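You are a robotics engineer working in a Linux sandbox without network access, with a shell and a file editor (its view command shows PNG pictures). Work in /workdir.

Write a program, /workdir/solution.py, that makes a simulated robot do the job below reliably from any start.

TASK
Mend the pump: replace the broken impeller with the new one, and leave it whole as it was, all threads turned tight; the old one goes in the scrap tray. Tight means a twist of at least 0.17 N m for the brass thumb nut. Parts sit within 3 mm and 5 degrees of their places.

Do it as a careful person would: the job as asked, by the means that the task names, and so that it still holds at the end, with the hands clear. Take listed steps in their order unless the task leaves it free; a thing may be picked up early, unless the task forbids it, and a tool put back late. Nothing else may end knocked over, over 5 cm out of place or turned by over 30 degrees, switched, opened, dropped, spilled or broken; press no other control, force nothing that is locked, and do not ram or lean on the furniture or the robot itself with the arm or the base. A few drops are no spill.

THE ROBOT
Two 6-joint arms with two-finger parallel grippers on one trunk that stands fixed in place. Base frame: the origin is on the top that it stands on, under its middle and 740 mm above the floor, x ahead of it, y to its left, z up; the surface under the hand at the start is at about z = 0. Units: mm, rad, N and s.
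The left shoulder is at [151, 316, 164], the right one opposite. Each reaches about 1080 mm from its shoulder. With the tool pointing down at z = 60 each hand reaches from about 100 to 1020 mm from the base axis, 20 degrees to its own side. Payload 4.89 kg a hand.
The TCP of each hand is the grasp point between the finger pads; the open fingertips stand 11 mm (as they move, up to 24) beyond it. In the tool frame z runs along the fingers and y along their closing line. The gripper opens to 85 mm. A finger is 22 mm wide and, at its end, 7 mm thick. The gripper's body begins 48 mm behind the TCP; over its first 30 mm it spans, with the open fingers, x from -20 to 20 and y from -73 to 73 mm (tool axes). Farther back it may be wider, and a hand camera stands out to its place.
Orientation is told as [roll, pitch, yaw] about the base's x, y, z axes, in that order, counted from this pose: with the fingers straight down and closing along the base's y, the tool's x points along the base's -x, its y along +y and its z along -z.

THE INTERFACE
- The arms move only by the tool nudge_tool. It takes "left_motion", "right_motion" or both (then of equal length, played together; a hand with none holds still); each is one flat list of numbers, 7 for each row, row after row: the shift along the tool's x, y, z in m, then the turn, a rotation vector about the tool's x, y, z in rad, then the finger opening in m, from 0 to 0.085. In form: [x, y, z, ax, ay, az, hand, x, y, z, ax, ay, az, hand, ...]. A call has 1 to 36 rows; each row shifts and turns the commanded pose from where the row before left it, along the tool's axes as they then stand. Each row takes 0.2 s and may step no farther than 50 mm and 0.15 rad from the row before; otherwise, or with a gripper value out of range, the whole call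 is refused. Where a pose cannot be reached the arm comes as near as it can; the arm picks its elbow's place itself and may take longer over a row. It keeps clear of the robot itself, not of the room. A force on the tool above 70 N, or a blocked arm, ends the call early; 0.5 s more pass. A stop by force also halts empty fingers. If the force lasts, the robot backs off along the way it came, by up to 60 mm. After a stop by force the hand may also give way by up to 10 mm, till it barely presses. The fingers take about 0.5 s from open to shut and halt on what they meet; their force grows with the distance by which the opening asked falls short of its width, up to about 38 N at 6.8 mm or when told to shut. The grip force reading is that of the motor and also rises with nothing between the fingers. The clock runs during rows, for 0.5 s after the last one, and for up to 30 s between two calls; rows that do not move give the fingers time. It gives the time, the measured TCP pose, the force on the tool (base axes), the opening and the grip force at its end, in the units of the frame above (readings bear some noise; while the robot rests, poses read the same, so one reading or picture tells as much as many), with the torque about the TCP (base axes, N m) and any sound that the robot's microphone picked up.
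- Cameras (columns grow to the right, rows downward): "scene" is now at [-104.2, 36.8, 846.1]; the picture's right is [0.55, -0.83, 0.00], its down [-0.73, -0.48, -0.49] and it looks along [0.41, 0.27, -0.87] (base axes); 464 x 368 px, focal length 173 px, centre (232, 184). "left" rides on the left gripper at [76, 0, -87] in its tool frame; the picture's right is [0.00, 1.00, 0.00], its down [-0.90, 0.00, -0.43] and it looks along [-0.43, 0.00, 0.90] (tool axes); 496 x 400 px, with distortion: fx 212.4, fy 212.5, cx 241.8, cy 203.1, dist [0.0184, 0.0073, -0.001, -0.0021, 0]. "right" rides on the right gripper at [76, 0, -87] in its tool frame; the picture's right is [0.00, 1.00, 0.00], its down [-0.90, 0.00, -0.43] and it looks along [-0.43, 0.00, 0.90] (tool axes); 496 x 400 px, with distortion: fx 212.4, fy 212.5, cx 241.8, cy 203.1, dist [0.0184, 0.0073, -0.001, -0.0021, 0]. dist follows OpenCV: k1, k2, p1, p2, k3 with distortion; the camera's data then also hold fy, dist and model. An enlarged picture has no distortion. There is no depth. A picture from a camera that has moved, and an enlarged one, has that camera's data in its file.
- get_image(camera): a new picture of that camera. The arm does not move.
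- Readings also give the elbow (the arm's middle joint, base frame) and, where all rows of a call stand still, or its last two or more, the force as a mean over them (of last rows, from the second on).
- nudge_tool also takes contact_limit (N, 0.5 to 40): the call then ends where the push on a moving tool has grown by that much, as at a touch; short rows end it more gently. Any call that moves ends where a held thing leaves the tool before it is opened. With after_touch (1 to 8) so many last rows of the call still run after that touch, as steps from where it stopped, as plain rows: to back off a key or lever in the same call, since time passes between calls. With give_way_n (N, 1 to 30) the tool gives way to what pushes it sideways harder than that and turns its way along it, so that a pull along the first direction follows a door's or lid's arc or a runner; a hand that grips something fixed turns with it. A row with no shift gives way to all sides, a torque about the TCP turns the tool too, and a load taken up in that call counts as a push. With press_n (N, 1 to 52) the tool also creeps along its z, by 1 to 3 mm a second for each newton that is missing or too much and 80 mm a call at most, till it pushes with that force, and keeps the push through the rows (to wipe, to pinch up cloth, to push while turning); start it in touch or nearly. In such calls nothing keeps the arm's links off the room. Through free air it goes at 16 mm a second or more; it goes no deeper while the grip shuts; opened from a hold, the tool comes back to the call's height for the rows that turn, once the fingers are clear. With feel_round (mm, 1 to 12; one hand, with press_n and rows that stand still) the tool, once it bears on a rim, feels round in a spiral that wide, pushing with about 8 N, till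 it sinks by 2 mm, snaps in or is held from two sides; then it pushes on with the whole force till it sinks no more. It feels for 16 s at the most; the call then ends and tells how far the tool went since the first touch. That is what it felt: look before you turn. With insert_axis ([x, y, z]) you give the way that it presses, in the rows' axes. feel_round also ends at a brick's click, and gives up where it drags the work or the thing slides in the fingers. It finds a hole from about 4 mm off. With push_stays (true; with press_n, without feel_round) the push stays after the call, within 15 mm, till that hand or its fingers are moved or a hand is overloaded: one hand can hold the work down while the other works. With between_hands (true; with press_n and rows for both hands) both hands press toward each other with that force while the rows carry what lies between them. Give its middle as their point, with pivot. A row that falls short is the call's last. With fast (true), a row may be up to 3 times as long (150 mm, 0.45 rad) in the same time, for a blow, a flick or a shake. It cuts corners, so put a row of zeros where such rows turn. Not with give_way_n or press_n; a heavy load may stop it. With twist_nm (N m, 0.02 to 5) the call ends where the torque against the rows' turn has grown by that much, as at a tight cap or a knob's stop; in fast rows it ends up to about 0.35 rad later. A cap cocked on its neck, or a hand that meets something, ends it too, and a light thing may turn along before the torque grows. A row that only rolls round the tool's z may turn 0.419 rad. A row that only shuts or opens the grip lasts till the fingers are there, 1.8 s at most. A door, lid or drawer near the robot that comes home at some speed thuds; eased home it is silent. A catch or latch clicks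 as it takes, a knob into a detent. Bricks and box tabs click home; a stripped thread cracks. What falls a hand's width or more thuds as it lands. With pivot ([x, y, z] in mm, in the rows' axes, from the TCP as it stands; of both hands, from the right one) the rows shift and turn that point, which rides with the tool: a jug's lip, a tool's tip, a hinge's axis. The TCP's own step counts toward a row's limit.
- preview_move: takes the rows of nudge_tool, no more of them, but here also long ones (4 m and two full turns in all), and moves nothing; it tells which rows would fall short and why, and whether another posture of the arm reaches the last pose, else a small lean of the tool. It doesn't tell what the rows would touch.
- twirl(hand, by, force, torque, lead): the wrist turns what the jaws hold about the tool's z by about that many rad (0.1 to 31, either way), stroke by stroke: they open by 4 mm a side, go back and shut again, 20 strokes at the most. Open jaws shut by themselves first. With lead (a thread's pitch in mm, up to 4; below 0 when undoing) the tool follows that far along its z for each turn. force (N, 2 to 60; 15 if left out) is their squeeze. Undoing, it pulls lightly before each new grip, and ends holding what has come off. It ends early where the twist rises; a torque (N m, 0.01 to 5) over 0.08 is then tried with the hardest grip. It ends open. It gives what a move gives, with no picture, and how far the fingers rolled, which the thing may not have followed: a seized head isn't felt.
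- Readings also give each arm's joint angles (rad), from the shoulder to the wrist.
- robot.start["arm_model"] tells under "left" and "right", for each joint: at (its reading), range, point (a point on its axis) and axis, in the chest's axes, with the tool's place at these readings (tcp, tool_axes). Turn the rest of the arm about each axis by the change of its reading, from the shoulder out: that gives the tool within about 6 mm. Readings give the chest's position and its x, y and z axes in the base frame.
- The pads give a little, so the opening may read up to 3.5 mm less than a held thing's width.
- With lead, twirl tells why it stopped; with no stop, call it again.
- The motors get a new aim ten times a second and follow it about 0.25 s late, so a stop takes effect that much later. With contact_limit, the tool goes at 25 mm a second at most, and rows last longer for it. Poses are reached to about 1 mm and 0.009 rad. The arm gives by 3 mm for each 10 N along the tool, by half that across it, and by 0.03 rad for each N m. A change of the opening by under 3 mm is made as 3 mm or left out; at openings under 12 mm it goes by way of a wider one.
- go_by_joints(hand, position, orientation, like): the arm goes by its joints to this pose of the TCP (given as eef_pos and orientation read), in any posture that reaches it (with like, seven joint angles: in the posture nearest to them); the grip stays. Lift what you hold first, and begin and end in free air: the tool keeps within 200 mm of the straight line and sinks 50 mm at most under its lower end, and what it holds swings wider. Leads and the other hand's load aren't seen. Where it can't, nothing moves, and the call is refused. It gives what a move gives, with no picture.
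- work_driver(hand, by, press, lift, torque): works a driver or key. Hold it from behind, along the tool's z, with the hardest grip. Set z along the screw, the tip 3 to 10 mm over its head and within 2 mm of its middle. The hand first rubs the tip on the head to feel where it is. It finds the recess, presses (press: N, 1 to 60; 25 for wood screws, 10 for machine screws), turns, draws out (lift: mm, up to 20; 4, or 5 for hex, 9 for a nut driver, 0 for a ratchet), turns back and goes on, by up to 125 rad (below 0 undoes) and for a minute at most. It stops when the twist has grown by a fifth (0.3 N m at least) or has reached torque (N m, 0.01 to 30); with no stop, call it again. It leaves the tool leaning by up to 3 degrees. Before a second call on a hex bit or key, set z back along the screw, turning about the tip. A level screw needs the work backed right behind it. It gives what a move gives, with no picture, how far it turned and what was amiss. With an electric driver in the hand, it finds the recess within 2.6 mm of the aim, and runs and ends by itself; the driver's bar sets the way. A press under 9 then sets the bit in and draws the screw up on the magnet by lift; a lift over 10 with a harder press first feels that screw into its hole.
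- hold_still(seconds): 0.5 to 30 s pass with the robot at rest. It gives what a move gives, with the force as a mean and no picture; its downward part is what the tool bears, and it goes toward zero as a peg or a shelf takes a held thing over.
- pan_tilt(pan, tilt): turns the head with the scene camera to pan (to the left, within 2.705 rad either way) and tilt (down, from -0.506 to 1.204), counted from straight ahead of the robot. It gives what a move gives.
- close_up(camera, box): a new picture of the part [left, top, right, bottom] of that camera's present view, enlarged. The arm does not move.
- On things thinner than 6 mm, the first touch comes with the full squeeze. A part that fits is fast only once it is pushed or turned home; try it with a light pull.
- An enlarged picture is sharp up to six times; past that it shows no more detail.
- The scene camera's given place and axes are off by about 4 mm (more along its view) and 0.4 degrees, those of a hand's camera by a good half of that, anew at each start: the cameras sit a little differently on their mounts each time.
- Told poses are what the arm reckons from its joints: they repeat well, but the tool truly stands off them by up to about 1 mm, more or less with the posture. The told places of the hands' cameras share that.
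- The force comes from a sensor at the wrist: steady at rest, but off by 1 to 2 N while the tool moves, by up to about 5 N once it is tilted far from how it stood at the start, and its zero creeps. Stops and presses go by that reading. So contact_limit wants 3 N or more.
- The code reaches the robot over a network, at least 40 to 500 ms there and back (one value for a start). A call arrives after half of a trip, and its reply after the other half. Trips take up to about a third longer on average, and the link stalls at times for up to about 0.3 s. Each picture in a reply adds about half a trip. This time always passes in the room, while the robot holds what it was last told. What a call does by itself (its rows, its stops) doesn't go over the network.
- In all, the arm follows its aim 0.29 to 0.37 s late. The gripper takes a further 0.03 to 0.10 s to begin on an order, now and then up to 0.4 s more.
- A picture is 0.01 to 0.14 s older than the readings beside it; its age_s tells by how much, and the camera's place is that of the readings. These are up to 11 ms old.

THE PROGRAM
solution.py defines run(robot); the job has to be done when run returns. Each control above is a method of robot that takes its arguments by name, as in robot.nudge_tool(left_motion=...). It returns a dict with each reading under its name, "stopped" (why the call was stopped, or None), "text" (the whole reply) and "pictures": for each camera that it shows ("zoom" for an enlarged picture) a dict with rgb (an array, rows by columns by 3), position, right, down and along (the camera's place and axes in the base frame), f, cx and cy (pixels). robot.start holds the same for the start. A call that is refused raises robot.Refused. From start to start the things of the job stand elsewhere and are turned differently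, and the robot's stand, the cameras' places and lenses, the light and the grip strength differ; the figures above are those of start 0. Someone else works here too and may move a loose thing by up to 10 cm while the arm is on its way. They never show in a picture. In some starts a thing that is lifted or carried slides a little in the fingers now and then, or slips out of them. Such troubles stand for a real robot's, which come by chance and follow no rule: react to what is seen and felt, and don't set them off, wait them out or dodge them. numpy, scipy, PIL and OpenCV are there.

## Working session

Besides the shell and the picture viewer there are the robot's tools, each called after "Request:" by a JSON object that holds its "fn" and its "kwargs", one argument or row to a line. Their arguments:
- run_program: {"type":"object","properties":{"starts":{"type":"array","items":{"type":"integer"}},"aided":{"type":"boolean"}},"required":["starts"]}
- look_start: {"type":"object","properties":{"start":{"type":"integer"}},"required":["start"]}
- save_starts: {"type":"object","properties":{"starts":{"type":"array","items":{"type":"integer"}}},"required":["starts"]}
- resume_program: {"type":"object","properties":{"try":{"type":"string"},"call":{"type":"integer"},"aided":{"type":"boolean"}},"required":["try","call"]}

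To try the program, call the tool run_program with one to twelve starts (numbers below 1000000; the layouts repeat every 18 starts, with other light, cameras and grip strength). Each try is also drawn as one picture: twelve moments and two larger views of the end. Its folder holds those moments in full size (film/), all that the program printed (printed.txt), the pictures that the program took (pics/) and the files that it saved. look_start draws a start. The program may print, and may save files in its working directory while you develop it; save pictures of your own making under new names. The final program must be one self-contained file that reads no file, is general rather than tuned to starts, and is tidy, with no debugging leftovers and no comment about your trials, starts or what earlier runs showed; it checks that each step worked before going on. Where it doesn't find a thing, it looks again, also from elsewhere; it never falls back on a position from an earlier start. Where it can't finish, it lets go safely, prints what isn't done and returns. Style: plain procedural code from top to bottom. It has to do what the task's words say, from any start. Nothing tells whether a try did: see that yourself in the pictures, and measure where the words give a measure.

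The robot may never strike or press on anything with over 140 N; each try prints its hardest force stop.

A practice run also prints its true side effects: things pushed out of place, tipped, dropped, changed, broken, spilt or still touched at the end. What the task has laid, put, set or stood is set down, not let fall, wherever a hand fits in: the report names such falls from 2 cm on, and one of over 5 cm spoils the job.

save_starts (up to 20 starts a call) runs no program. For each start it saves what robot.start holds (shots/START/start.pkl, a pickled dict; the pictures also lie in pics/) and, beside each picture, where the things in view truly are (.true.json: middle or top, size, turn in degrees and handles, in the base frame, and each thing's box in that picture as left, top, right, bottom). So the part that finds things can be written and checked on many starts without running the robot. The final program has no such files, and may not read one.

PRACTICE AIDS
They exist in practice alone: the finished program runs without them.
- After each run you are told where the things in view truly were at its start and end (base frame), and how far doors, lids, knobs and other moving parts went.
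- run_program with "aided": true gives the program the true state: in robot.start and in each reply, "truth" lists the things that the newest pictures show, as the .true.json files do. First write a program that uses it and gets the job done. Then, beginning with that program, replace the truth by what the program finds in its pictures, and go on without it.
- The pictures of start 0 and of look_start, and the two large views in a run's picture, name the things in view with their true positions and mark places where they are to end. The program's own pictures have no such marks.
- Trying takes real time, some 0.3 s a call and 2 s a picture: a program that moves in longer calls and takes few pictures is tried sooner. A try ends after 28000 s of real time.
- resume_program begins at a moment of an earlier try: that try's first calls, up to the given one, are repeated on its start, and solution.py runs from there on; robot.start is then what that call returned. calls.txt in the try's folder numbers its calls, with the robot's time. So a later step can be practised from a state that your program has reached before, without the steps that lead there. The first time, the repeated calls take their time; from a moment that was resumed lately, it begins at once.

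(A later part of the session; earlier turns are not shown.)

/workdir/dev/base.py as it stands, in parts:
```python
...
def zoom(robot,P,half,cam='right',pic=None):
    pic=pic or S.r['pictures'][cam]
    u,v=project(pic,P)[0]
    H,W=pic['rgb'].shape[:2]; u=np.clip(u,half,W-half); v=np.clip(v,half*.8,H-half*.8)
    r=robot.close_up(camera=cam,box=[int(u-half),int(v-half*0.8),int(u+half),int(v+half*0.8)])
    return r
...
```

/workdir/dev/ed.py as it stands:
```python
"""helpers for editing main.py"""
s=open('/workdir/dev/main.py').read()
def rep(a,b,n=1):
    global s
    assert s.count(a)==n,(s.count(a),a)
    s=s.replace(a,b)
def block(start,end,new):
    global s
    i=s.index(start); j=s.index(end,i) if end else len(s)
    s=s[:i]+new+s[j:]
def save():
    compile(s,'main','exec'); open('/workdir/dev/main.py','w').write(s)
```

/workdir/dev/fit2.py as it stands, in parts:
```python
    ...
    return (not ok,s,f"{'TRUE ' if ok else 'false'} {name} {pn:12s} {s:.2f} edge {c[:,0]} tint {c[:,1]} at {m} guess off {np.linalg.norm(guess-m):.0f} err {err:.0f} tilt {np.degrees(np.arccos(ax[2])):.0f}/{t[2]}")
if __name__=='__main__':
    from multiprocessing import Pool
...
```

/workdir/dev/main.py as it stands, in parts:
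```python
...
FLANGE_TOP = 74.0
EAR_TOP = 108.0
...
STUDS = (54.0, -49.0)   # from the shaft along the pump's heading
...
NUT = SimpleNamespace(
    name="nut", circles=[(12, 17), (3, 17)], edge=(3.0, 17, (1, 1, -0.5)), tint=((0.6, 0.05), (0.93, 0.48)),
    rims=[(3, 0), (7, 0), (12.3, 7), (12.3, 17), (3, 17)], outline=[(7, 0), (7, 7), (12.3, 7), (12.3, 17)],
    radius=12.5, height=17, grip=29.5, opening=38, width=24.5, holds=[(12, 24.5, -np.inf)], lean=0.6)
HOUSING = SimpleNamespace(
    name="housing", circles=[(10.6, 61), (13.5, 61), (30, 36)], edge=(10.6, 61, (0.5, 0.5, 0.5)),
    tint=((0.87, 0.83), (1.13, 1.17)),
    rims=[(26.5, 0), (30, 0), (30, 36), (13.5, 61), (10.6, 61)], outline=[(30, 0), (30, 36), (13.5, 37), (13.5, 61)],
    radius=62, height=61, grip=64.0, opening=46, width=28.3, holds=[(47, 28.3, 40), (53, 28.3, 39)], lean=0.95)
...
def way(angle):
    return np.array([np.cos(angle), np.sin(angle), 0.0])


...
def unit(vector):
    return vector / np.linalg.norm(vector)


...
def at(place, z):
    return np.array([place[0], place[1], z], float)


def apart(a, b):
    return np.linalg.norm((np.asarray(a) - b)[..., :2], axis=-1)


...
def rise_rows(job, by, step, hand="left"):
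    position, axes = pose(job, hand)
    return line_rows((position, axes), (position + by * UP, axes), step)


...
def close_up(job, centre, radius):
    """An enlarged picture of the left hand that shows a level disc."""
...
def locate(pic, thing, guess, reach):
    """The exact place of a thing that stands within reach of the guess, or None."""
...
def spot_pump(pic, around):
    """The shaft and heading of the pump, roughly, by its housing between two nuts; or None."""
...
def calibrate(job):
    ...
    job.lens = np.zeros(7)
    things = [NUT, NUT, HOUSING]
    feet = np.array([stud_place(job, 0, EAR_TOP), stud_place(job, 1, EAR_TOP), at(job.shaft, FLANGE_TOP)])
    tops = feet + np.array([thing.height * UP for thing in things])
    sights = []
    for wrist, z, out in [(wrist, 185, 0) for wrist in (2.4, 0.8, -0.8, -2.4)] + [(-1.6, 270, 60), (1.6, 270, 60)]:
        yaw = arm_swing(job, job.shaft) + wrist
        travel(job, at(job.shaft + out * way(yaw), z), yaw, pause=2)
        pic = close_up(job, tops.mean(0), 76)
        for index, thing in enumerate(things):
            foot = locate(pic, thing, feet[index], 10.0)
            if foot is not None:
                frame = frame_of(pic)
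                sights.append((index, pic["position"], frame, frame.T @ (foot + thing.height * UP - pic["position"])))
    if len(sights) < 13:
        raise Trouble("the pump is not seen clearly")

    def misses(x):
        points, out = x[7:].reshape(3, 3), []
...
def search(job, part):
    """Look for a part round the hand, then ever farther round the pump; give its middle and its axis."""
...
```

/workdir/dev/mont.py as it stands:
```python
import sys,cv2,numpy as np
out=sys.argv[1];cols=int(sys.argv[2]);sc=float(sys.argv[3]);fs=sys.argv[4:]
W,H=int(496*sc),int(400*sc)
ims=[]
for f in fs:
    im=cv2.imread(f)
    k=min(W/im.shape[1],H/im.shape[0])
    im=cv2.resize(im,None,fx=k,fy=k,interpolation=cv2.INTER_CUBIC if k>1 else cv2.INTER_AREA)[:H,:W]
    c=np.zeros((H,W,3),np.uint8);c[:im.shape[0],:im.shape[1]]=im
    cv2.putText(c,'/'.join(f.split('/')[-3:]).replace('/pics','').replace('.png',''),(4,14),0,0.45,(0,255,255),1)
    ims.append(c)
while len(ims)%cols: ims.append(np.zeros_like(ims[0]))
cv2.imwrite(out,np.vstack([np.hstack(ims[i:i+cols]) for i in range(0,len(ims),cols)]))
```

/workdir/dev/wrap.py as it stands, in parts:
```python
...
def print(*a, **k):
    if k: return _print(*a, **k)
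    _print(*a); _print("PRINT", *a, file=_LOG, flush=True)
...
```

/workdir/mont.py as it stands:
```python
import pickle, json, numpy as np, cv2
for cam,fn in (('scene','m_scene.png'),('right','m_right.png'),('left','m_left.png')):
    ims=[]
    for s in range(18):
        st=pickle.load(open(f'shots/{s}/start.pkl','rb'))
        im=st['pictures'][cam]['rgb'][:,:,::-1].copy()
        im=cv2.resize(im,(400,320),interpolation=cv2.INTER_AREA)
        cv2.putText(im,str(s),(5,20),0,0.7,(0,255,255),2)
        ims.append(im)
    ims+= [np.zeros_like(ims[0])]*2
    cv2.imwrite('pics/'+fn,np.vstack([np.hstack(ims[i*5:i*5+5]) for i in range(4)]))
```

View /workdir/runs/028_start113/film.png

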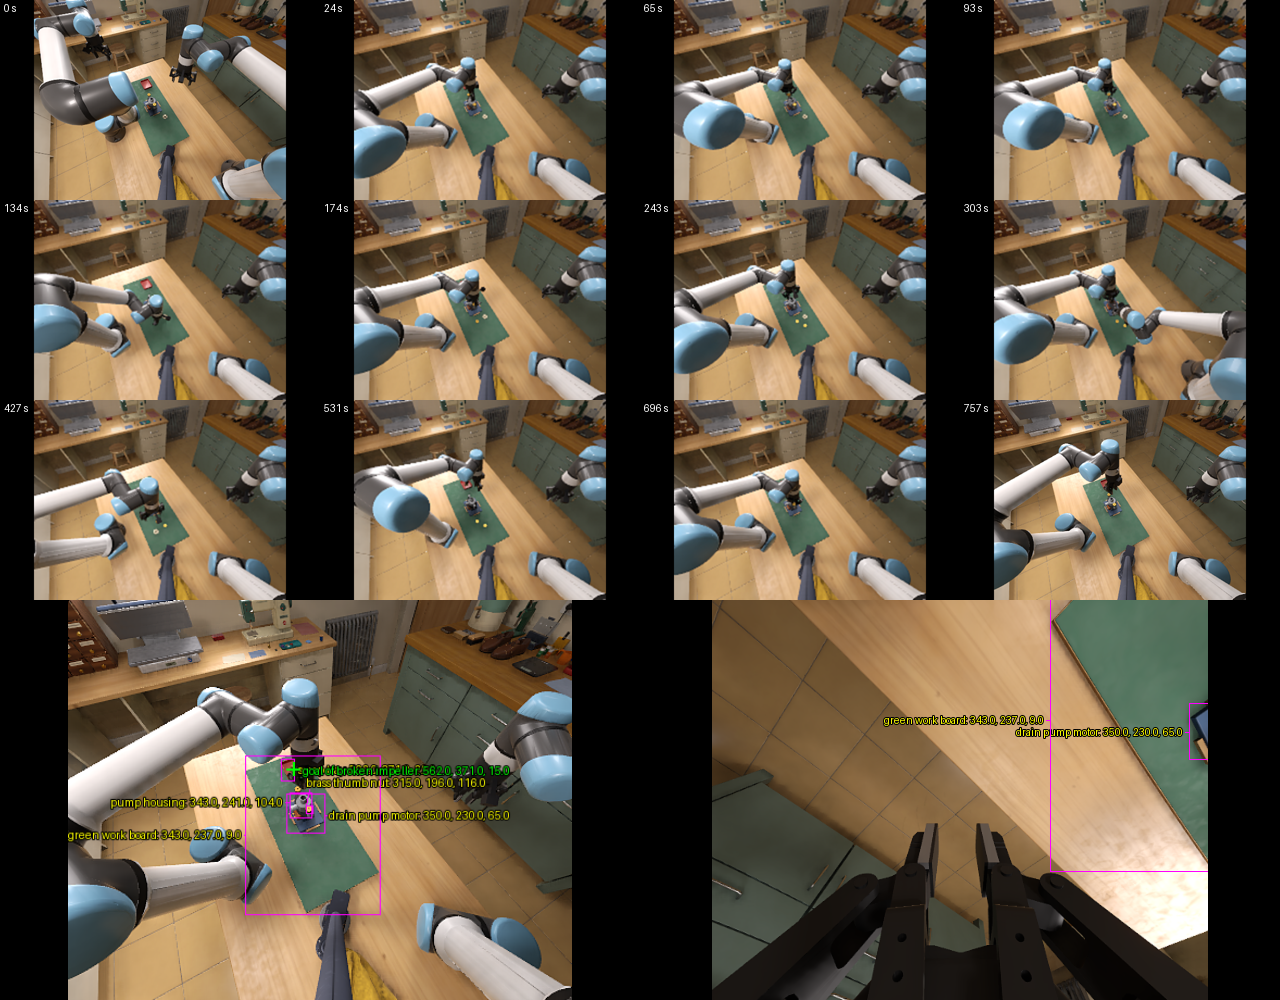

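```bash
cd /workdir; cp dev/main.py solution.py; cp dev/main.py dev/main_v5.py; python3 -c "import solution" && wc -l solution.py
```

```text
1255 solution.py
```

Request:
{"fn": "run_program", "kwargs": {
  "starts": [3006,3007,3008,3009,3010,3011,3012,3013,3014,3015,3016,3017]
}}

```text
start 3006: the program ran to its end; ended at 717 s after 302 calls; force stops 0; side effects: none; picture: runs/029_start3006/film.png
truly, at the start (base frame, mm): pump housing middle [343.0, 241.0, 105.0], turned -135.0 degrees; new impeller middle [239.0, 102.0, 24.0], turned 151.0 degrees; brass thumb nut middle [388.0, 268.0, 116.0], turned -135.0 degrees; brass thumb nut middle [315.0, 195.0, 116.0], turned -135.0 degrees; pump scrap top [562.0, 371.0, 15.0], turned -135.0 degrees; drain pump motor middle [350.0, 230.0, 65.0], turned -135.0 degrees; green work board middle [343.0, 237.0, 9.0], turned -135.0 degrees; scrap tray middle [562.0, 371.0, 22.0], turned -135.0 degrees
truly, at the end (base frame, mm): pump housing middle [343.0, 241.0, 104.0], turned -136.0 degrees; brass thumb nut middle [388.0, 268.0, 116.0], turned 87.0 degrees; brass thumb nut middle [314.0, 196.0, 116.0], turned 73.0 degrees; broken impeller middle [563.0, 371.0, 28.0], turned -15.0 degrees; pump scrap top [562.0, 371.0, 15.0], turned -135.0 degrees; drain pump motor middle [349.0, 230.0, 65.0], turned -136.0 degrees; green work board middle [343.0, 237.0, 9.0], turned -135.0 degrees; scrap tray middle [562.0, 371.0, 22.0], turned -135.0 degrees
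The first nut is tightened to 0.46 N m.
The second nut is tightened to 0.32 N m.
The pump is mended.

start 3007: the program ran to its end; ended at 694 s after 295 calls; force stops 0; side effects: none; picture: runs/029_start3007/film.png
truly, at the start (base frame, mm): pump housing middle [343.0, 241.0, 105.0], turned -135.0 degrees; new impeller middle [465.0, 212.0, 24.0], turned -156.0 degrees; brass thumb nut middle [388.0, 268.0, 116.0], turned -135.0 degrees; brass thumb nut middle [315.0, 195.0, 116.0], turned -135.0 degrees; pump scrap top [562.0, 371.0, 15.0], turned -135.0 degrees; scrap tray middle [562.0, 371.0, 22.0], turned -135.0 degrees; drain pump motor middle [350.0, 230.0, 65.0], turned -135.0 degrees; green work board middle [343.0, 237.0, 9.0], turned -135.0 degrees
truly, at the end (base frame, mm): pump housing middle [343.0, 241.0, 104.0], turned -135.0 degrees; brass thumb nut middle [388.0, 268.0, 116.0], turned 39.0 degrees; brass thumb nut middle [315.0, 196.0, 116.0], turned 72.0 degrees; broken impeller middle [563.0, 373.0, 28.0], turned -15.0 degrees; pump scrap top [562.0, 371.0, 15.0], turned -135.0 degrees; drain pump motor middle [350.0, 230.0, 65.0], turned -135.0 degrees; green work board middle [343.0, 237.0, 9.0], turned -135.0 degrees; scrap tray middle [562.0, 371.0, 22.0], turned -135.0 degrees
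The first nut is tightened to 0.40 N m.
The second nut is tightened to 0.42 N m.
The pump is mended.

start 3008: the program ran to its end; ended at 639 s after 314 calls; force stops 0; side effects: none; picture: runs/029_start3008/film.png
truly, at the start (base frame, mm): pump housing middle [343.0, 241.0, 105.0], turned -135.0 degrees; new impeller middle [235.0, 21.0, 24.0], turned -75.0 degrees; brass thumb nut middle [388.0, 268.0, 116.0], turned -135.0 degrees; brass thumb nut middle [315.0, 195.0, 116.0], turned -135.0 degrees; pump scrap top [562.0, 371.0, 15.0], turned -135.0 degrees; drain pump motor middle [350.0, 230.0, 65.0], turned -135.0 degrees; green work board middle [343.0, 237.0, 9.0], turned -135.0 degrees; scrap tray middle [562.0, 371.0, 22.0], turned -135.0 degrees
truly, at the end (base frame, mm): pump housing middle [342.0, 241.0, 104.0], turned -135.0 degrees; brass thumb nut middle [388.0, 269.0, 116.0], turned 76.0 degrees; brass thumb nut middle [315.0, 196.0, 116.0], turned 91.0 degrees; broken impeller middle [562.0, 371.0, 28.0], turned -23.0 degrees; pump scrap top [562.0, 371.0, 15.0], turned -135.0 degrees; drain pump motor middle [350.0, 231.0, 65.0], turned -135.0 degrees; green work board middle [343.0, 237.0, 9.0], turned -135.0 degrees; scrap tray middle [562.0, 371.0, 22.0], turned -135.0 degrees
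The first nut is tightened to 0.27 N m.
The second nut is tightened to 0.28 N m.
The pump is mended.

start 3009: the program ran to its end; ended at 780 s after 343 calls; force stops 0; side effects: none; picture: runs/029_start3009/film.png
truly, at the start (base frame, mm): pump housing middle [343.0, 311.0, 105.0], turned -135.0 degrees; new impeller middle [223.0, 200.0, 24.0], turned 57.0 degrees; brass thumb nut middle [388.0, 339.0, 116.0], turned -135.0 degrees; brass thumb nut middle [315.0, 266.0, 116.0], turned -135.0 degrees; pump scrap top [562.0, 442.0, 15.0], turned -135.0 degrees; scrap tray middle [562.0, 442.0, 22.0], turned -135.0 degrees; drain pump motor middle [350.0, 301.0, 65.0], turned -135.0 degrees; green work board middle [343.0, 308.0, 9.0], turned -135.0 degrees
truly, at the end (base frame, mm): pump housing middle [343.0, 311.0, 104.0], turned -136.0 degrees; brass thumb nut middle [388.0, 339.0, 116.0], turned 83.0 degrees; brass thumb nut middle [315.0, 266.0, 116.0], turned 90.0 degrees; broken impeller middle [562.0, 442.0, 28.0], turned -15.0 degrees; pump scrap top [562.0, 442.0, 15.0], turned -135.0 degrees; drain pump motor middle [350.0, 301.0, 65.0], turned -135.0 degrees; green work board middle [343.0, 308.0, 9.0], turned -135.0 degrees; scrap tray middle [562.0, 442.0, 22.0], turned -135.0 degrees
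Trying again: the fingers missed the new impeller.
The first nut is tightened to 0.34 N m.
The second nut is tightened to 0.37 N m.
The pump is mended.

start 3010: the program ran to its end; ended at 775 s after 354 calls; force stops 0; side effects: none; picture: runs/029_start3010/film.png
truly, at the start (base frame, mm): pump housing middle [343.0, 241.0, 105.0], turned -135.0 degrees; new impeller middle [383.0, 99.0, 24.0], turned 24.0 degrees; brass thumb nut middle [388.0, 268.0, 116.0], turned -135.0 degrees; brass thumb nut middle [315.0, 195.0, 116.0], turned -135.0 degrees; pump scrap top [562.0, 371.0, 15.0], turned -135.0 degrees; drain pump motor middle [350.0, 230.0, 65.0], turned -135.0 degrees; green work board middle [343.0, 237.0, 9.0], turned -135.0 degrees; scrap tray middle [562.0, 371.0, 22.0], turned -135.0 degrees
truly, at the end (base frame, mm): pump housing middle [343.0, 241.0, 104.0], turned -135.0 degrees; brass thumb nut middle [388.0, 268.0, 116.0], turned 62.0 degrees; brass thumb nut middle [315.0, 196.0, 116.0], turned 45.0 degrees; broken impeller middle [562.0, 370.0, 28.0], turned -15.0 degrees; pump scrap top [562.0, 371.0, 15.0], turned -135.0 degrees; drain pump motor middle [350.0, 230.0, 65.0], turned -135.0 degrees; green work board middle [343.0, 237.0, 9.0], turned -135.0 degrees; scrap tray middle [562.0, 371.0, 22.0], turned -135.0 degrees
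Trying again: the fingers missed the new impeller.
The first nut is tightened to 0.28 N m.
The second nut is tightened to 0.39 N m.
The pump is mended.

start 3011: the program ran to its end; ended at 732 s after 343 calls; force stops 0; side effects: none; picture: runs/029_start3011/film.png
truly, at the start (base frame, mm): pump housing middle [343.0, 241.0, 105.0], turned -135.0 degrees; new impeller middle [294.0, 102.0, 24.0], turned 145.0 degrees; brass thumb nut middle [388.0, 268.0, 116.0], turned -135.0 degrees; brass thumb nut middle [315.0, 195.0, 116.0], turned -135.0 degrees; pump scrap top [562.0, 371.0, 15.0], turned -135.0 degrees; drain pump motor middle [350.0, 230.0, 65.0], turned -135.0 degrees; green work board middle [343.0, 237.0, 9.0], turned -135.0 degrees; scrap tray middle [562.0, 371.0, 22.0], turned -135.0 degrees
truly, at the end (base frame, mm): pump housing middle [343.0, 240.0, 104.0], turned -135.0 degrees; brass thumb nut middle [388.0, 268.0, 116.0], turned 60.0 degrees; brass thumb nut middle [315.0, 195.0, 116.0], turned 31.0 degrees; broken impeller middle [562.0, 370.0, 28.0], turned -15.0 degrees; pump scrap top [562.0, 371.0, 15.0], turned -135.0 degrees; drain pump motor middle [350.0, 230.0, 65.0], turned -135.0 degrees; green work board middle [343.0, 237.0, 9.0], turned -135.0 degrees; scrap tray middle [562.0, 371.0, 22.0], turned -135.0 degrees
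Trying again: the fingers missed the housing.
The first nut is tightened to 0.42 N m.
The second nut is tightened to 0.34 N m.
The pump is mended.

start 3012: the program ran to its end; ended at 704 s after 306 calls; force stops 0; side effects: none; picture: runs/029_start3012/film.png
truly, at the start (base frame, mm): pump housing middle [343.0, 241.0, 105.0], turned -135.0 degrees; new impeller middle [412.0, 127.0, 24.0], turned 29.0 degrees; brass thumb nut middle [388.0, 268.0, 116.0], turned -135.0 degrees; brass thumb nut middle [315.0, 195.0, 116.0], turned -135.0 degrees; pump scrap top [562.0, 371.0, 15.0], turned -135.0 degrees; scrap tray middle [562.0, 371.0, 22.0], turned -135.0 degrees; drain pump motor middle [350.0, 230.0, 65.0], turned -135.0 degrees; green work board middle [343.0, 237.0, 9.0], turned -135.0 degrees
truly, at the end (base frame, mm): pump housing middle [342.0, 241.0, 104.0], turned -135.0 degrees; brass thumb nut middle [388.0, 268.0, 116.0], turned 57.0 degrees; brass thumb nut middle [315.0, 196.0, 116.0], turned 82.0 degrees; broken impeller middle [561.0, 371.0, 28.0], turned -14.0 degrees; pump scrap top [562.0, 371.0, 15.0], turned -135.0 degrees; drain pump motor middle [350.0, 230.0, 65.0], turned -135.0 degrees; green work board middle [343.0, 237.0, 9.0], turned -135.0 degrees; scrap tray middle [562.0, 371.0, 22.0], turned -135.0 degrees
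The first nut is tightened to 0.31 N m.
The second nut is tightened to 0.34 N m.
The pump is mended.

start 3013: the program ran to its end; ended at 741 s after 318 calls; force stops 0; side effects: none; picture: runs/029_start3013/film.png
truly, at the start (base frame, mm): pump housing middle [343.0, 241.0, 105.0], turned -135.0 degrees; new impeller middle [277.0, 25.0, 24.0], turned -170.0 degrees; brass thumb nut middle [388.0, 268.0, 116.0], turned -135.0 degrees; brass thumb nut middle [315.0, 195.0, 116.0], turned -135.0 degrees; pump scrap top [562.0, 371.0, 15.0], turned -135.0 degrees; drain pump motor middle [350.0, 230.0, 65.0], turned -135.0 degrees; green work board middle [343.0, 237.0, 9.0], turned -135.0 degrees; scrap tray middle [562.0, 371.0, 22.0], turned -135.0 degrees
truly, at the end (base frame, mm): pump housing middle [343.0, 242.0, 104.0], turned -135.0 degrees; brass thumb nut middle [389.0, 269.0, 116.0], turned 59.0 degrees; brass thumb nut middle [316.0, 196.0, 116.0], turned 74.0 degrees; broken impeller middle [562.0, 372.0, 28.0], turned -15.0 degrees; pump scrap top [563.0, 371.0, 15.0], turned -135.0 degrees; drain pump motor middle [351.0, 230.0, 65.0], turned -135.0 degrees; green work board middle [343.0, 237.0, 9.0], turned -135.0 degrees; scrap tray middle [563.0, 371.0, 22.0], turned -135.0 degrees
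The first nut is tightened to 0.30 N m.
The second nut is tightened to 0.31 N m.
The pump is mended.

start 3014: the program ran to its end; ended at 686 s after 322 calls; force stops 0; side effects: none; picture: runs/029_start3014/film.png
truly, at the start (base frame, mm): pump housing middle [343.0, 241.0, 105.0], turned -135.0 degrees; new impeller middle [240.0, 113.0, 24.0], turned -172.0 degrees; brass thumb nut middle [388.0, 268.0, 116.0], turned -135.0 degrees; brass thumb nut middle [315.0, 195.0, 116.0], turned -135.0 degrees; pump scrap top [562.0, 371.0, 15.0], turned -135.0 degrees; drain pump motor middle [350.0, 230.0, 65.0], turned -135.0 degrees; scrap tray middle [562.0, 371.0, 22.0], turned -135.0 degrees; green work board middle [343.0, 237.0, 9.0], turned -135.0 degrees
truly, at the end (base frame, mm): pump housing middle [342.0, 241.0, 104.0], turned -135.0 degrees; brass thumb nut middle [388.0, 268.0, 116.0], turned 91.0 degrees; brass thumb nut middle [315.0, 195.0, 116.0], turned 82.0 degrees; broken impeller middle [563.0, 371.0, 28.0], turned -21.0 degrees; pump scrap top [562.0, 371.0, 15.0], turned -135.0 degrees; drain pump motor middle [350.0, 230.0, 65.0], turned -135.0 degrees; green work board middle [343.0, 237.0, 9.0], turned -135.0 degrees; scrap tray middle [562.0, 371.0, 22.0], turned -135.0 degrees
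The first nut is tightened to 0.34 N m.
The second nut is tightened to 0.31 N m.
The pump is mended.

start 3015: the program ran to its end; ended at 835 s after 336 calls; force stops 0; side effects: none; picture: runs/029_start3015/film.png
truly, at the start (base frame, mm): pump housing middle [343.0, 311.0, 105.0], turned -135.0 degrees; new impeller middle [281.0, 96.0, 24.0], turned -116.0 degrees; brass thumb nut middle [388.0, 339.0, 116.0], turned -135.0 degrees; brass thumb nut middle [315.0, 266.0, 116.0], turned -135.0 degrees; pump scrap top [562.0, 442.0, 15.0], turned -135.0 degrees; scrap tray middle [562.0, 442.0, 22.0], turned -135.0 degrees; drain pump motor middle [350.0, 301.0, 65.0], turned -135.0 degrees; green work board middle [343.0, 308.0, 9.0], turned -135.0 degrees
truly, at the end (base frame, mm): pump housing middle [343.0, 312.0, 104.0], turned -135.0 degrees; brass thumb nut middle [388.0, 339.0, 116.0], turned 50.0 degrees; brass thumb nut middle [315.0, 267.0, 116.0], turned 71.0 degrees; broken impeller middle [562.0, 442.0, 28.0], turned -16.0 degrees; pump scrap top [562.0, 442.0, 15.0], turned -135.0 degrees; drain pump motor middle [350.0, 301.0, 65.0], turned -135.0 degrees; green work board middle [343.0, 308.0, 9.0], turned -135.0 degrees; scrap tray middle [562.0, 442.0, 22.0], turned -135.0 degrees
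Trying again: the housing has slid in the fingers.
The first nut is tightened to 0.35 N m.
The second nut is tightened to 0.34 N m.
The pump is mended.

start 3016: the program ran to its end; ended at 1019 s after 484 calls; force stops 0; side effects: none; picture: runs/029_start3016/film.png
truly, at the start (base frame, mm): pump housing middle [343.0, 241.0, 105.0], turned -135.0 degrees; new impeller middle [292.0, 62.0, 24.0], turned 79.0 degrees; brass thumb nut middle [388.0, 268.0, 116.0], turned -135.0 degrees; brass thumb nut middle [315.0, 195.0, 116.0], turned -135.0 degrees; pump scrap top [562.0, 371.0, 15.0], turned -135.0 degrees; drain pump motor middle [350.0, 230.0, 65.0], turned -135.0 degrees; scrap tray middle [562.0, 371.0, 22.0], turned -135.0 degrees; green work board middle [343.0, 237.0, 9.0], turned -135.0 degrees
truly, at the end (base frame, mm): pump housing middle [343.0, 239.0, 104.0], turned -135.0 degrees; brass thumb nut middle [389.0, 267.0, 116.0], turned 61.0 degrees; brass thumb nut middle [316.0, 195.0, 116.0], turned 116.0 degrees; broken impeller middle [564.0, 371.0, 28.0], turned -15.0 degrees; pump scrap top [562.0, 371.0, 15.0], turned -135.0 degrees; drain pump motor middle [350.0, 229.0, 65.0], turned -135.0 degrees; green work board middle [343.0, 237.0, 9.0], turned -135.0 degrees; scrap tray middle [562.0, 371.0, 22.0], turned -135.0 degrees
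Trying again: the pump is not seen clearly.
Trying again: the pump is not seen clearly.
Trying again: the pump is not seen clearly.
Trying again: the pump is not seen clearly.
Trying again: the pump is not seen clearly.
Trying again: the pump is not seen clearly.
Trying again: the pump is not seen clearly.
The first nut is tightened to 0.32 N m.
Trying again: the second nut does not go down over the thread.
The second nut is tightened to 0.32 N m.
The pump is mended.

start 3017: the program ran to its end; ended at 731 s after 299 calls; force stops 0; side effects: none; picture: runs/029_start3017/film.png
truly, at the start (base frame, mm): pump housing middle [343.0, 241.0, 105.0], turned -135.0 degrees; new impeller middle [390.0, 120.0, 24.0], turned -18.0 degrees; brass thumb nut middle [388.0, 268.0, 116.0], turned -135.0 degrees; brass thumb nut middle [315.0, 195.0, 116.0], turned -135.0 degrees; pump scrap top [562.0, 371.0, 15.0], turned -135.0 degrees; scrap tray middle [562.0, 371.0, 22.0], turned -135.0 degrees; drain pump motor middle [350.0, 230.0, 65.0], turned -135.0 degrees; green work board middle [343.0, 237.0, 9.0], turned -135.0 degrees
truly, at the end (base frame, mm): pump housing middle [343.0, 240.0, 104.0], turned -135.0 degrees; brass thumb nut middle [388.0, 268.0, 116.0], turned 57.0 degrees; brass thumb nut middle [315.0, 196.0, 116.0], turned 86.0 degrees; broken impeller middle [563.0, 371.0, 28.0], turned -15.0 degrees; pump scrap top [562.0, 371.0, 15.0], turned -135.0 degrees; drain pump motor middle [350.0, 230.0, 65.0], turned -135.0 degrees; green work board middle [343.0, 237.0, 9.0], turned -135.0 degrees; scrap tray middle [562.0, 371.0, 22.0], turned -135.0 degrees
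The first nut is tightened to 0.37 N m.
The second nut is tightened to 0.35 N m.
The pump is mended.
```

```bash
cd /workdir; P=runs/029_start3016/pics; F=$(ls $P/*zoom.png | head -6); python3 dev/mont.py /tmp/m3016.png 3 0.9 $F; ls $P | head -24 | tr '\n' ' '
```

```text
000_left.json 000_left.png 000_right.json 000_right.png 000_scene.json 000_scene.png 004_left.json 004_left.png 012_zoom.json 012_zoom.png 015_zoom.json 015_zoom.png 017_zoom.json 017_zoom.png 020_zoom.json 020_zoom.png 022_zoom.json 022_zoom.png 025_zoom.json 025_zoom.png 028_left.json 028_left.png 036_zoom.json 036_zoom.png 
```

View /tmp/m3016.png

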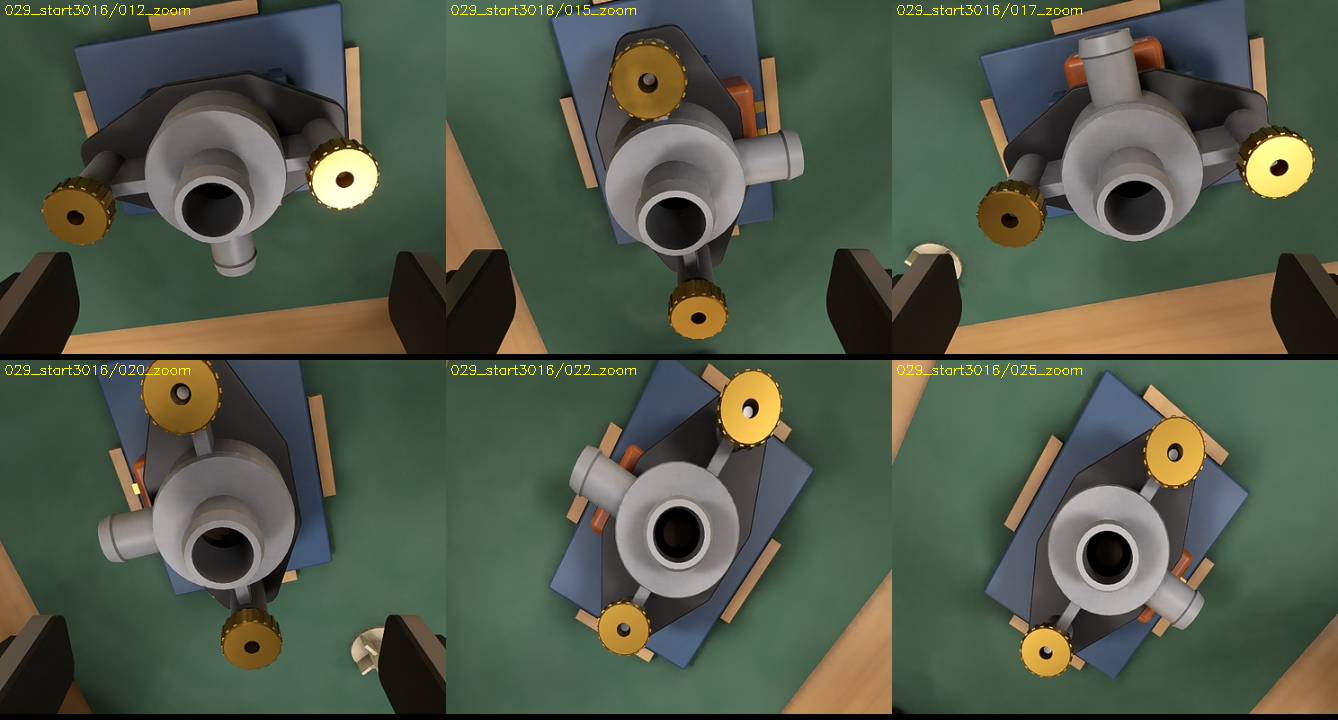

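```bash
cd /workdir; cat > dev/c1.py <<'P'
import sys,json,glob,numpy as np,cv2
sys.path.insert(0,'/workdir/dev')
from main import *
np.set_printoptions(precision=1,suppress=True,linewidth=200)
def load(f):
    j=json.load(open(f.replace('.png','.json')))
    j={k:np.array(v) if isinstance(v,list) else v for k,v in j.items()}
    j['rgb']=cv2.imread(f)[...,::-1].astype(np.float32); return j
if __name__=='__main__':
  for d in sys.argv[1:]:
    P=f'/workdir/runs/{d}/pics'
    first=load(sorted(glob.glob(P+'/*_left.png'))[1])
    around=first['position']+76*unit(at(first['along'],0))
    shaft,heading=spot_pump(first,around)
    truth=min([np.array(p+(0.,)) for p in((350,230),(350,301),(315,265))],key=lambda p:apart(p,shaft))
    print(d,'rough',shaft,np.degrees(heading).round(),'off',apart(shaft,truth).round(1))
    if len(sys.argv)>3: continue
    feet=[at(shaft+STUDS[0]*way(heading),EAR_TOP),at(shaft+STUDS[1]*way(heading),EAR_TOP),at(shaft,FLANGE_TOP)]
    for f in sorted(glob.glob(P+'/*zoom.png'))[:6]:
        pic=load(f)
        for reach in (10,18):
            print('  ',f[-12:],reach,[(None if (x:=locate(pic,t,g,reach)) is None else (x-g)[:2]) for t,g in zip((NUT,NUT,HOUSING),feet)])
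P
python3 dev/c1.py 029_start3016; python3 dev/c1.py $(ls runs | grep -E "^02[5789]_") | awk '{print $NF, $0}' | sort -rn | head -12
```

```text
029_start3016 rough [345.8 227.1   0. ] 45.0 off 5.1
   012_zoom.png 10 [array([7.6, 3.6]), array([ 3.5, -0.5]), array([5.6, 1.1])]
   012_zoom.png 18 [array([7.6, 3.6]), array([ 3.5, -0.5]), array([5.6, 1.1])]
   015_zoom.png 10 [array([3., 4.]), array([-1.1, -0. ]), array([0.6, 1.7])]
   015_zoom.png 18 [array([3., 4.]), array([-1.1, -0. ]), array([0.6, 1.7])]
   017_zoom.png 10 [array([3.6, 8.1]), array([-0.4,  4.1]), array([1.5, 6.4])]
   017_zoom.png 18 [array([3.6, 8.1]), array([-0.4,  4.1]), array([1.5, 6.4])]
   020_zoom.png 10 [array([8.3, 7.6]), array([4.1, 3.5]), array([6.5, 5.7])]
   020_zoom.png 18 [array([8.3, 7.6]), array([4.1, 3.5]), array([6.5, 5.7])]
   022_zoom.png 10 [None, array([3.2, 9. ]), None]
   022_zoom.png 18 [array([ 5.7, 11.4]), array([3.2, 9. ]), array([ 4.4, 10.1])]
   025_zoom.png 10 [array([ 3.6, -1.8]), array([ 1.1, -4.2]), array([ 2.3, -3. ])]
   025_zoom.png 18 [array([ 3.6, -1.8]), array([ 1.1, -4.2]), array([ 2.3, -3. ])]
5.1 029_start3016 rough [345.8 227.1   0. ] 45.0 off 5.1
5.0 029_start3012 rough [347.8 225.5   0. ] 45.0 off 5.0
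5.0 027_start2020 rough [353.8 233.3   0. ] 45.0 off 5.0
5.0 025_start101 rough [345.4 228.    0. ] 45.0 off 5.0
4.1 028_start116 rough [352.  233.6   0. ] 42.0 off 4.1
4.0 027_start2016 rough [351.3 233.8   0. ] 42.0 off 4.0
4.0 025_start106 rough [352.2 226.7   0. ] 45.0 off 4.0
3.8 025_start110 rough [352.7 232.7   0. ] 42.0 off 3.8
3.7 029_start3008 rough [347.7 227.2   0. ] 45.0 off 3.7
3.6 028_start2016 rough [350.4 233.6   0. ] 42.0 off 3.6
3.6 028_start119 rough [350.7 233.5   0. ] 45.0 off 3.6
3.4 027_start2019 rough [347.8 303.6   0. ] 45.0 off 3.4
```

```bash
cd /workdir; python3 - <<'P'
import sys; sys.path.insert(0,'/workdir/dev')
from ed import *
rep('''        pic = close_up(job, tops.mean(0), 76)
''','''        pic = close_up(job, tops.mean(0), 82)
''')
rep('''locate(pic, thing, feet[index], 10.0)''','''locate(pic, thing, feet[index], 22.0)''')
save()
P
python3 dev/build.py; grep -h "==== step 1 " runs/025_*/log.txt runs/028_*/log.txt | sed 's/.*level/level/; s/ {.*//'
```

```text
level 1.39 lens [-0.76  0.51  2.58 -1.48  0.9   4.64 -8.66] shaft [350.4  229.91   0.  ] heading 0.7857
level 0.09 lens [-1.46  1.78  3.08 -5.03 -0.81  2.74 -3.56] shaft [349.99 229.5    0.  ] heading 0.7845
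level 0.45 lens [-3.42  1.06  1.75  1.98  2.08  1.54 -8.44] shaft [350.   229.68   0.  ] heading 0.7883
level 0.42 lens [-2.05  0.25  3.89  0.67  0.21  1.98 -3.43] shaft [350.02 229.75   0.  ] heading 0.7843
level 0.09 lens [ -1.13   1.91  -2.74   3.5    0.42  -0.17 -10.41] shaft [349.93 229.74   0.  ] heading 0.7879
level 0.36 lens [ 1.96 -0.76  0.8  -2.64  3.07  2.56 -6.33] shaft [349.88 300.46   0.  ] heading 0.7837
level 0.23 lens [ 1.45  0.62 -1.09  1.1   3.82  1.5   6.5 ] shaft [350.19 229.69   0.  ] heading 0.7862
level 0.46 lens [ -0.54  -0.23   3.69 -10.86   0.99   0.32 -17.89] shaft [314.66 265.25   0.  ] heading 0.7849
level 0.58 lens [ 0.25 -1.73  0.45  4.44  0.92 -2.69 -2.3 ] shaft [349.97 229.81   0.  ] heading 0.7852
level 0.32 lens [-0.28  0.6   3.51 -5.27  1.53  0.25 -8.03] shaft [349.92 229.77   0.  ] heading 0.7829
level 0.08 lens [ 0.25 -4.04 -0.83 -0.73 -2.51 -0.88 -1.88] shaft [350.08 230.22   0.  ] heading 0.7835
level -0.16 lens [ 2.61 -1.95  2.5  -4.58 -2.36  3.68 -2.97] shaft [349.8  299.51   0.  ] heading 0.7824
level 0.62 lens [ -1.56  -1.     4.94  -1.55  -2.49  -1.86 -14.83] shaft [349.96 229.61   0.  ] heading 0.7846
level 1.23 lens [-0.84  3.2  -1.   -1.06  0.45 -3.54 -3.15] shaft [350.32 229.55   0.  ] heading 0.7840
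level 0.69 lens [-1.17 -0.57 -0.21  0.59  0.98  4.63 -9.55] shaft [349.87 229.65   0.  ] heading 0.7819
level 0.32 lens [  0.01  -2.1    1.52  -8.39  -3.06  -2.44 -15.39] shaft [349.56 229.52   0.  ] heading 0.7837
level 0.18 lens [-2.13 -1.81  1.01  6.49  0.06  0.07 -8.34] shaft [350.19 229.74   0.  ] heading 0.7835
level 0.13 lens [  1.23   1.22   1.5    1.93  -3.15   1.59 -17.6 ] shaft [349.76 300.55   0.  ] heading 0.7862
level 0.10 lens [-1.82  1.12  0.29 -0.6  -0.23  0.42  2.15] shaft [349.69 229.83   0.  ] heading 0.7813
level -0.19 lens [-2.57 -2.23  2.18 -0.88  1.8  -3.54 -5.74] shaft [350.08 231.11   0.  ] heading 0.7893
level 0.77 lens [-0.98 -0.37 -1.19 -2.29 -0.67  4.17 -5.51] shaft [350.19 229.54   0.  ] heading 0.7853
level 0.44 lens [ 1.08  1.16  2.39  1.46 -2.31  1.46  9.07] shaft [350.02 229.66   0.  ] heading 0.7878
level 0.45 lens [-3.19 -1.95 -2.98 -4.21  1.78  3.9  -3.73] shaft [350.13 230.16   0.  ] heading 0.7870
level 0.43 lens [ 1.73  1.8  -0.2  -2.59 -3.48  4.21 -3.67] shaft [349.92 230.06   0.  ] heading 0.7841
```

Request:
{"fn": "run_program", "kwargs": {
  "starts": [3016,3012,2020],
  "aided": true
}}

```text
start 3016: the program ran to its end; ended at 705 s after 310 calls; force stops 0; side effects: none; picture: runs/030_start3016/film.png
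truly, at the start (base frame, mm): pump housing middle [343.0, 241.0, 105.0], turned -135.0 degrees; new impeller middle [292.0, 62.0, 24.0], turned 79.0 degrees; brass thumb nut middle [388.0, 268.0, 116.0], turned -135.0 degrees; brass thumb nut middle [315.0, 195.0, 116.0], turned -135.0 degrees; pump scrap top [562.0, 371.0, 15.0], turned -135.0 degrees; drain pump motor middle [350.0, 230.0, 65.0], turned -135.0 degrees; scrap tray middle [562.0, 371.0, 22.0], turned -135.0 degrees; green work board middle [343.0, 237.0, 9.0], turned -135.0 degrees
truly, at the end (base frame, mm): pump housing middle [342.0, 240.0, 104.0], turned -136.0 degrees; brass thumb nut middle [388.0, 267.0, 116.0], turned 57.0 degrees; brass thumb nut middle [315.0, 195.0, 116.0], turned 72.0 degrees; broken impeller middle [562.0, 371.0, 28.0], turned -16.0 degrees; pump scrap top [562.0, 371.0, 15.0], turned -135.0 degrees; drain pump motor middle [350.0, 230.0, 65.0], turned -136.0 degrees; green work board middle [343.0, 237.0, 9.0], turned -135.0 degrees; scrap tray middle [562.0, 371.0, 22.0], turned -135.0 degrees
The first nut is tightened to 0.42 N m.
The second nut is tightened to 0.27 N m.
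The pump is mended.

start 3012: the program ran to its end; ended at 702 s after 301 calls; force stops 0; side effects: none; picture: runs/030_start3012/film.png
truly, at the start (base frame, mm): pump housing middle [343.0, 241.0, 105.0], turned -135.0 degrees; new impeller middle [412.0, 127.0, 24.0], turned 29.0 degrees; brass thumb nut middle [388.0, 268.0, 116.0], turned -135.0 degrees; brass thumb nut middle [315.0, 195.0, 116.0], turned -135.0 degrees; pump scrap top [562.0, 371.0, 15.0], turned -135.0 degrees; scrap tray middle [562.0, 371.0, 22.0], turned -135.0 degrees; drain pump motor middle [350.0, 230.0, 65.0], turned -135.0 degrees; green work board middle [343.0, 237.0, 9.0], turned -135.0 degrees
truly, at the end (base frame, mm): pump housing middle [342.0, 241.0, 104.0], turned -135.0 degrees; brass thumb nut middle [388.0, 268.0, 116.0], turned 57.0 degrees; brass thumb nut middle [315.0, 196.0, 116.0], turned 86.0 degrees; broken impeller middle [561.0, 371.0, 28.0], turned -15.0 degrees; pump scrap top [562.0, 371.0, 15.0], turned -135.0 degrees; drain pump motor middle [350.0, 230.0, 65.0], turned -135.0 degrees; green work board middle [343.0, 237.0, 9.0], turned -135.0 degrees; scrap tray middle [562.0, 371.0, 22.0], turned -135.0 degrees
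The first nut is tightened to 0.42 N m.
The second nut is tightened to 0.35 N m.
The pump is mended.

start 2020: the program ran to its end; ended at 325 s after 133 calls; force stops 0; side effects: pump nut0 on the floor; picture: runs/030_start2020/film.png
truly, at the start (base frame, mm): pump housing middle [343.0, 241.0, 105.0], turned -135.0 degrees; new impeller middle [383.0, 99.0, 24.0], turned 24.0 degrees; brass thumb nut middle [388.0, 268.0, 116.0], turned -135.0 degrees; brass thumb nut middle [315.0, 195.0, 116.0], turned -135.0 degrees; pump scrap top [562.0, 371.0, 15.0], turned -135.0 degrees; drain pump motor middle [350.0, 230.0, 65.0], turned -135.0 degrees; scrap tray middle [562.0, 371.0, 22.0], turned -135.0 degrees; green work board middle [343.0, 237.0, 9.0], turned -135.0 degrees
truly, at the end (base frame, mm): pump housing middle [343.0, 241.0, 105.0], turned -135.0 degrees; new impeller middle [383.0, 99.0, 24.0], turned 24.0 degrees; brass thumb nut middle [316.0, 195.0, 116.0], turned -135.0 degrees; pump scrap top [562.0, 371.0, 15.0], turned -135.0 degrees
Trying again: the first nut left the fingers.
Trying again: the left hand did not get to [-45. 176. 180.].
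Trying again: the left hand did not get to [ 641. -179.  180.].
Trying again: the left hand did not get to [ 333. -198.  270.].
Trying again: the left hand did not get to [ 336. -184.  293.].
Trying again: the left hand did not get to [ 335. -184.  293.].
Trying again: the left hand did not get to [ 335. -184.  293.].
Trying again: the left hand did not get to [ 335. -185.  293.].
Trying again: the left hand did not get to [ 335. -185.  293.].
Trying again: the left hand did not get to [ 335. -185.  293.].
Trying again: the left hand did not get to [ 335. -185.  293.].
Stopped: the left hand did not get to [ 335. -185.  293.]. Not done: take the first nut off, take the second nut off, take the housing off, put the old impeller in the tray, press the new impeller on, put the housing back, screw the first nut tight, screw the second nut tight.
The hands are not clear: the left hand did not get to [ 335. -185.  300.].
```

```bash
cd /workdir; python3 - <<'P'
import re
L=[l for l in open('/workdir/runs/030_start2020/log.txt').read().split('\n') if 'fit_edge' not in l]
i=[k for k,l in enumerate(L) if l.startswith('PRINT Trying')][0]
def show(m):
    if m.startswith('#'):
        p=re.search(r'p=\[.*?\] o=\[.*?\]',m); o=re.search(r'op=\S+ j6=\S+',m)
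        if not p: return
        print(m.split()[0],m.split()[1],m.split()[2][-34:],p[0],o[0],m[o.end():][:170])
    elif 'TRUE' in m and 'brass' not in m: return
    else: print('  ',m.strip()[:150])
for m in L[i-14:i+8]: show(m)
print('...')
ks=[k for k,l in enumerate(L) if l.startswith('PRINT Trying')]
for k in ks[1:5]:
    for m in L[k-2:k+1]: show(m)
P
```

```text
   TRUE brass thumb nut [((388.0, 268.0, 122.0), 61.0, 0), ((316.0, 195.0, 116.0), -135.0, 0)]
#47 t=121.3 take_nut_off>unscrew_nut p=[388.9, 268.2, 142.7] o=[0.002, 0.004, -2.958] op=36.5 j6=-2.904   
#48 t=123.1 t_off>unscrew_nut>grip>set_fingers p=[388.9, 268.6, 142.7] o=[0.002, 0.005, -2.951] op=24.5 j6=-2.899   
   TRUE brass thumb nut [((388.0, 268.0, 122.0), 60.0, 0), ((316.0, 195.0, 116.0), -135.0, 0)]
#49 t=127.3 take_nut_off>unscrew_nut p=[388.5, 268.5, 143.1] o=[-0.002, -0.002, 2.847] op=24.5 j6=2.901   
   TRUE brass thumb nut [((389.0, 268.0, 122.0), 29.0, 0), ((316.0, 195.0, 116.0), -135.0, 0)]
#50 t=129.2 take_nut_off>unscrew_nut p=[388.5, 268.5, 146.1] o=[-0.002, -0.002, 2.845] op=24.5 j6=2.899   
   TRUE brass thumb nut [((389.0, 268.0, 126.0), 29.0, 0), ((316.0, 195.0, 116.0), -135.0, 0)]
#51 t=131.0 take_nut_off>unscrew_nut>lift p=[388.5, 268.5, 157.0] o=[-0.002, -0.002, 2.845] op=24.5 j6=2.899   
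   TRUE brass thumb nut [((389.0, 268.0, 136.0), 29.0, 0), ((316.0, 195.0, 116.0), -135.0, 0)]
   = free_spot ['first nut'] [248.03 125.33  11.  ]
   = clear_yaw ['first nut'] 1.832595714594046
#52 t=132.9 f>lay_aside>put_down>travel>arrive p=[344.0, 222.4, 181.7] o=[-0.003, 0.007, 2.313] op=0.0 j6=2.522  STOP stopped in row 6 (left hand): the held thing left the tool; the commanded pose is now the measured one 
   TRUE brass thumb nut [((573.0, 196.0, 13.0), 171.0, 90), ((316.0, 195.0, 116.0), -135.0, 0)]
   PRINT Trying again: the first nut left the fingers.
#53 t=134.1 recover>search>move>arrive p=[344.0, 222.2, 221.6] o=[-0.001, 0.009, 2.313] op=0.0 j6=2.52   
   TRUE brass thumb nut [((902.0, 123.0, -317.0), 180.0, 101), ((316.0, 195.0, 116.0), -135.0, 0)]
#54 t=136.8 recover>search>travel>arrive p=[359.2, 174.5, 270.9] o=[0.0, -0.002, 1.887] op=85.2 j6=2.22   ['heard: thud, thud']
   TRUE brass thumb nut [((1108.0, -767.0, -727.0), 98.0, 90), ((316.0, 195.0, 116.0), -135.0, 0)]
   TRUE brass thumb nut [((1120.0, -844.0, -727.0), 98.0, 90), ((316.0, 195.0, 116.0), -135.0, 0)]
#56 t=140.4 recover>search>travel>arrive p=[294.8, 233.0, 270.4] o=[0.002, -0.001, -0.21] op=85.2 j6=0.002   
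...
   = fit_pose ['first nut'] (np.float32(0.3808984), array([ 87.94, -15.88,  12.47]), array([-0.63, -0.59, -0.5 ]))
#66 t=163.6 over>search>views_of>travel>arrive p=[46.6, -57.2, 181.1] o=[-0.004, 0.002, 0.881] op=85.2 j6=2.196   
   PRINT Trying again: the left hand did not get to [-45. 176. 180.].
   = fit_pose ['first nut'] (np.float32(0.48521057), array([140.93, -68.41,  26.11]), array([-0.63, -0.59, -0.5 ]))
#122 t=310.8 over>search>views_of>travel>arrive p=[350.8, -151.5, 181.0] o=[0.003, -0.005, 1.067] op=85.2 j6=1.958   
   PRINT Trying again: the left hand did not get to [ 641. -179.  180.].
#123 t=311.9 recover>search>move>arrive p=[350.6, -151.0, 220.7] o=[0.0, -0.005, 1.068] op=85.2 j6=1.958   
#124 t=313.7 recover>search>travel>arrive p=[335.5, -184.2, 253.4] o=[-0.003, 0.045, 1.215] op=84.5 j6=2.142   
   PRINT Trying again: the left hand did not get to [ 333. -198.  270.].
   PRINT Trying again: the left hand did not get to [ 333. -198.  270.].
#125 t=314.9 recover>search>move>arrive p=[335.3, -184.5, 253.8] o=[-0.002, 0.046, 1.217] op=84.5 j6=2.145   
   PRINT Trying again: the left hand did not get to [ 336. -184.  293.].
```

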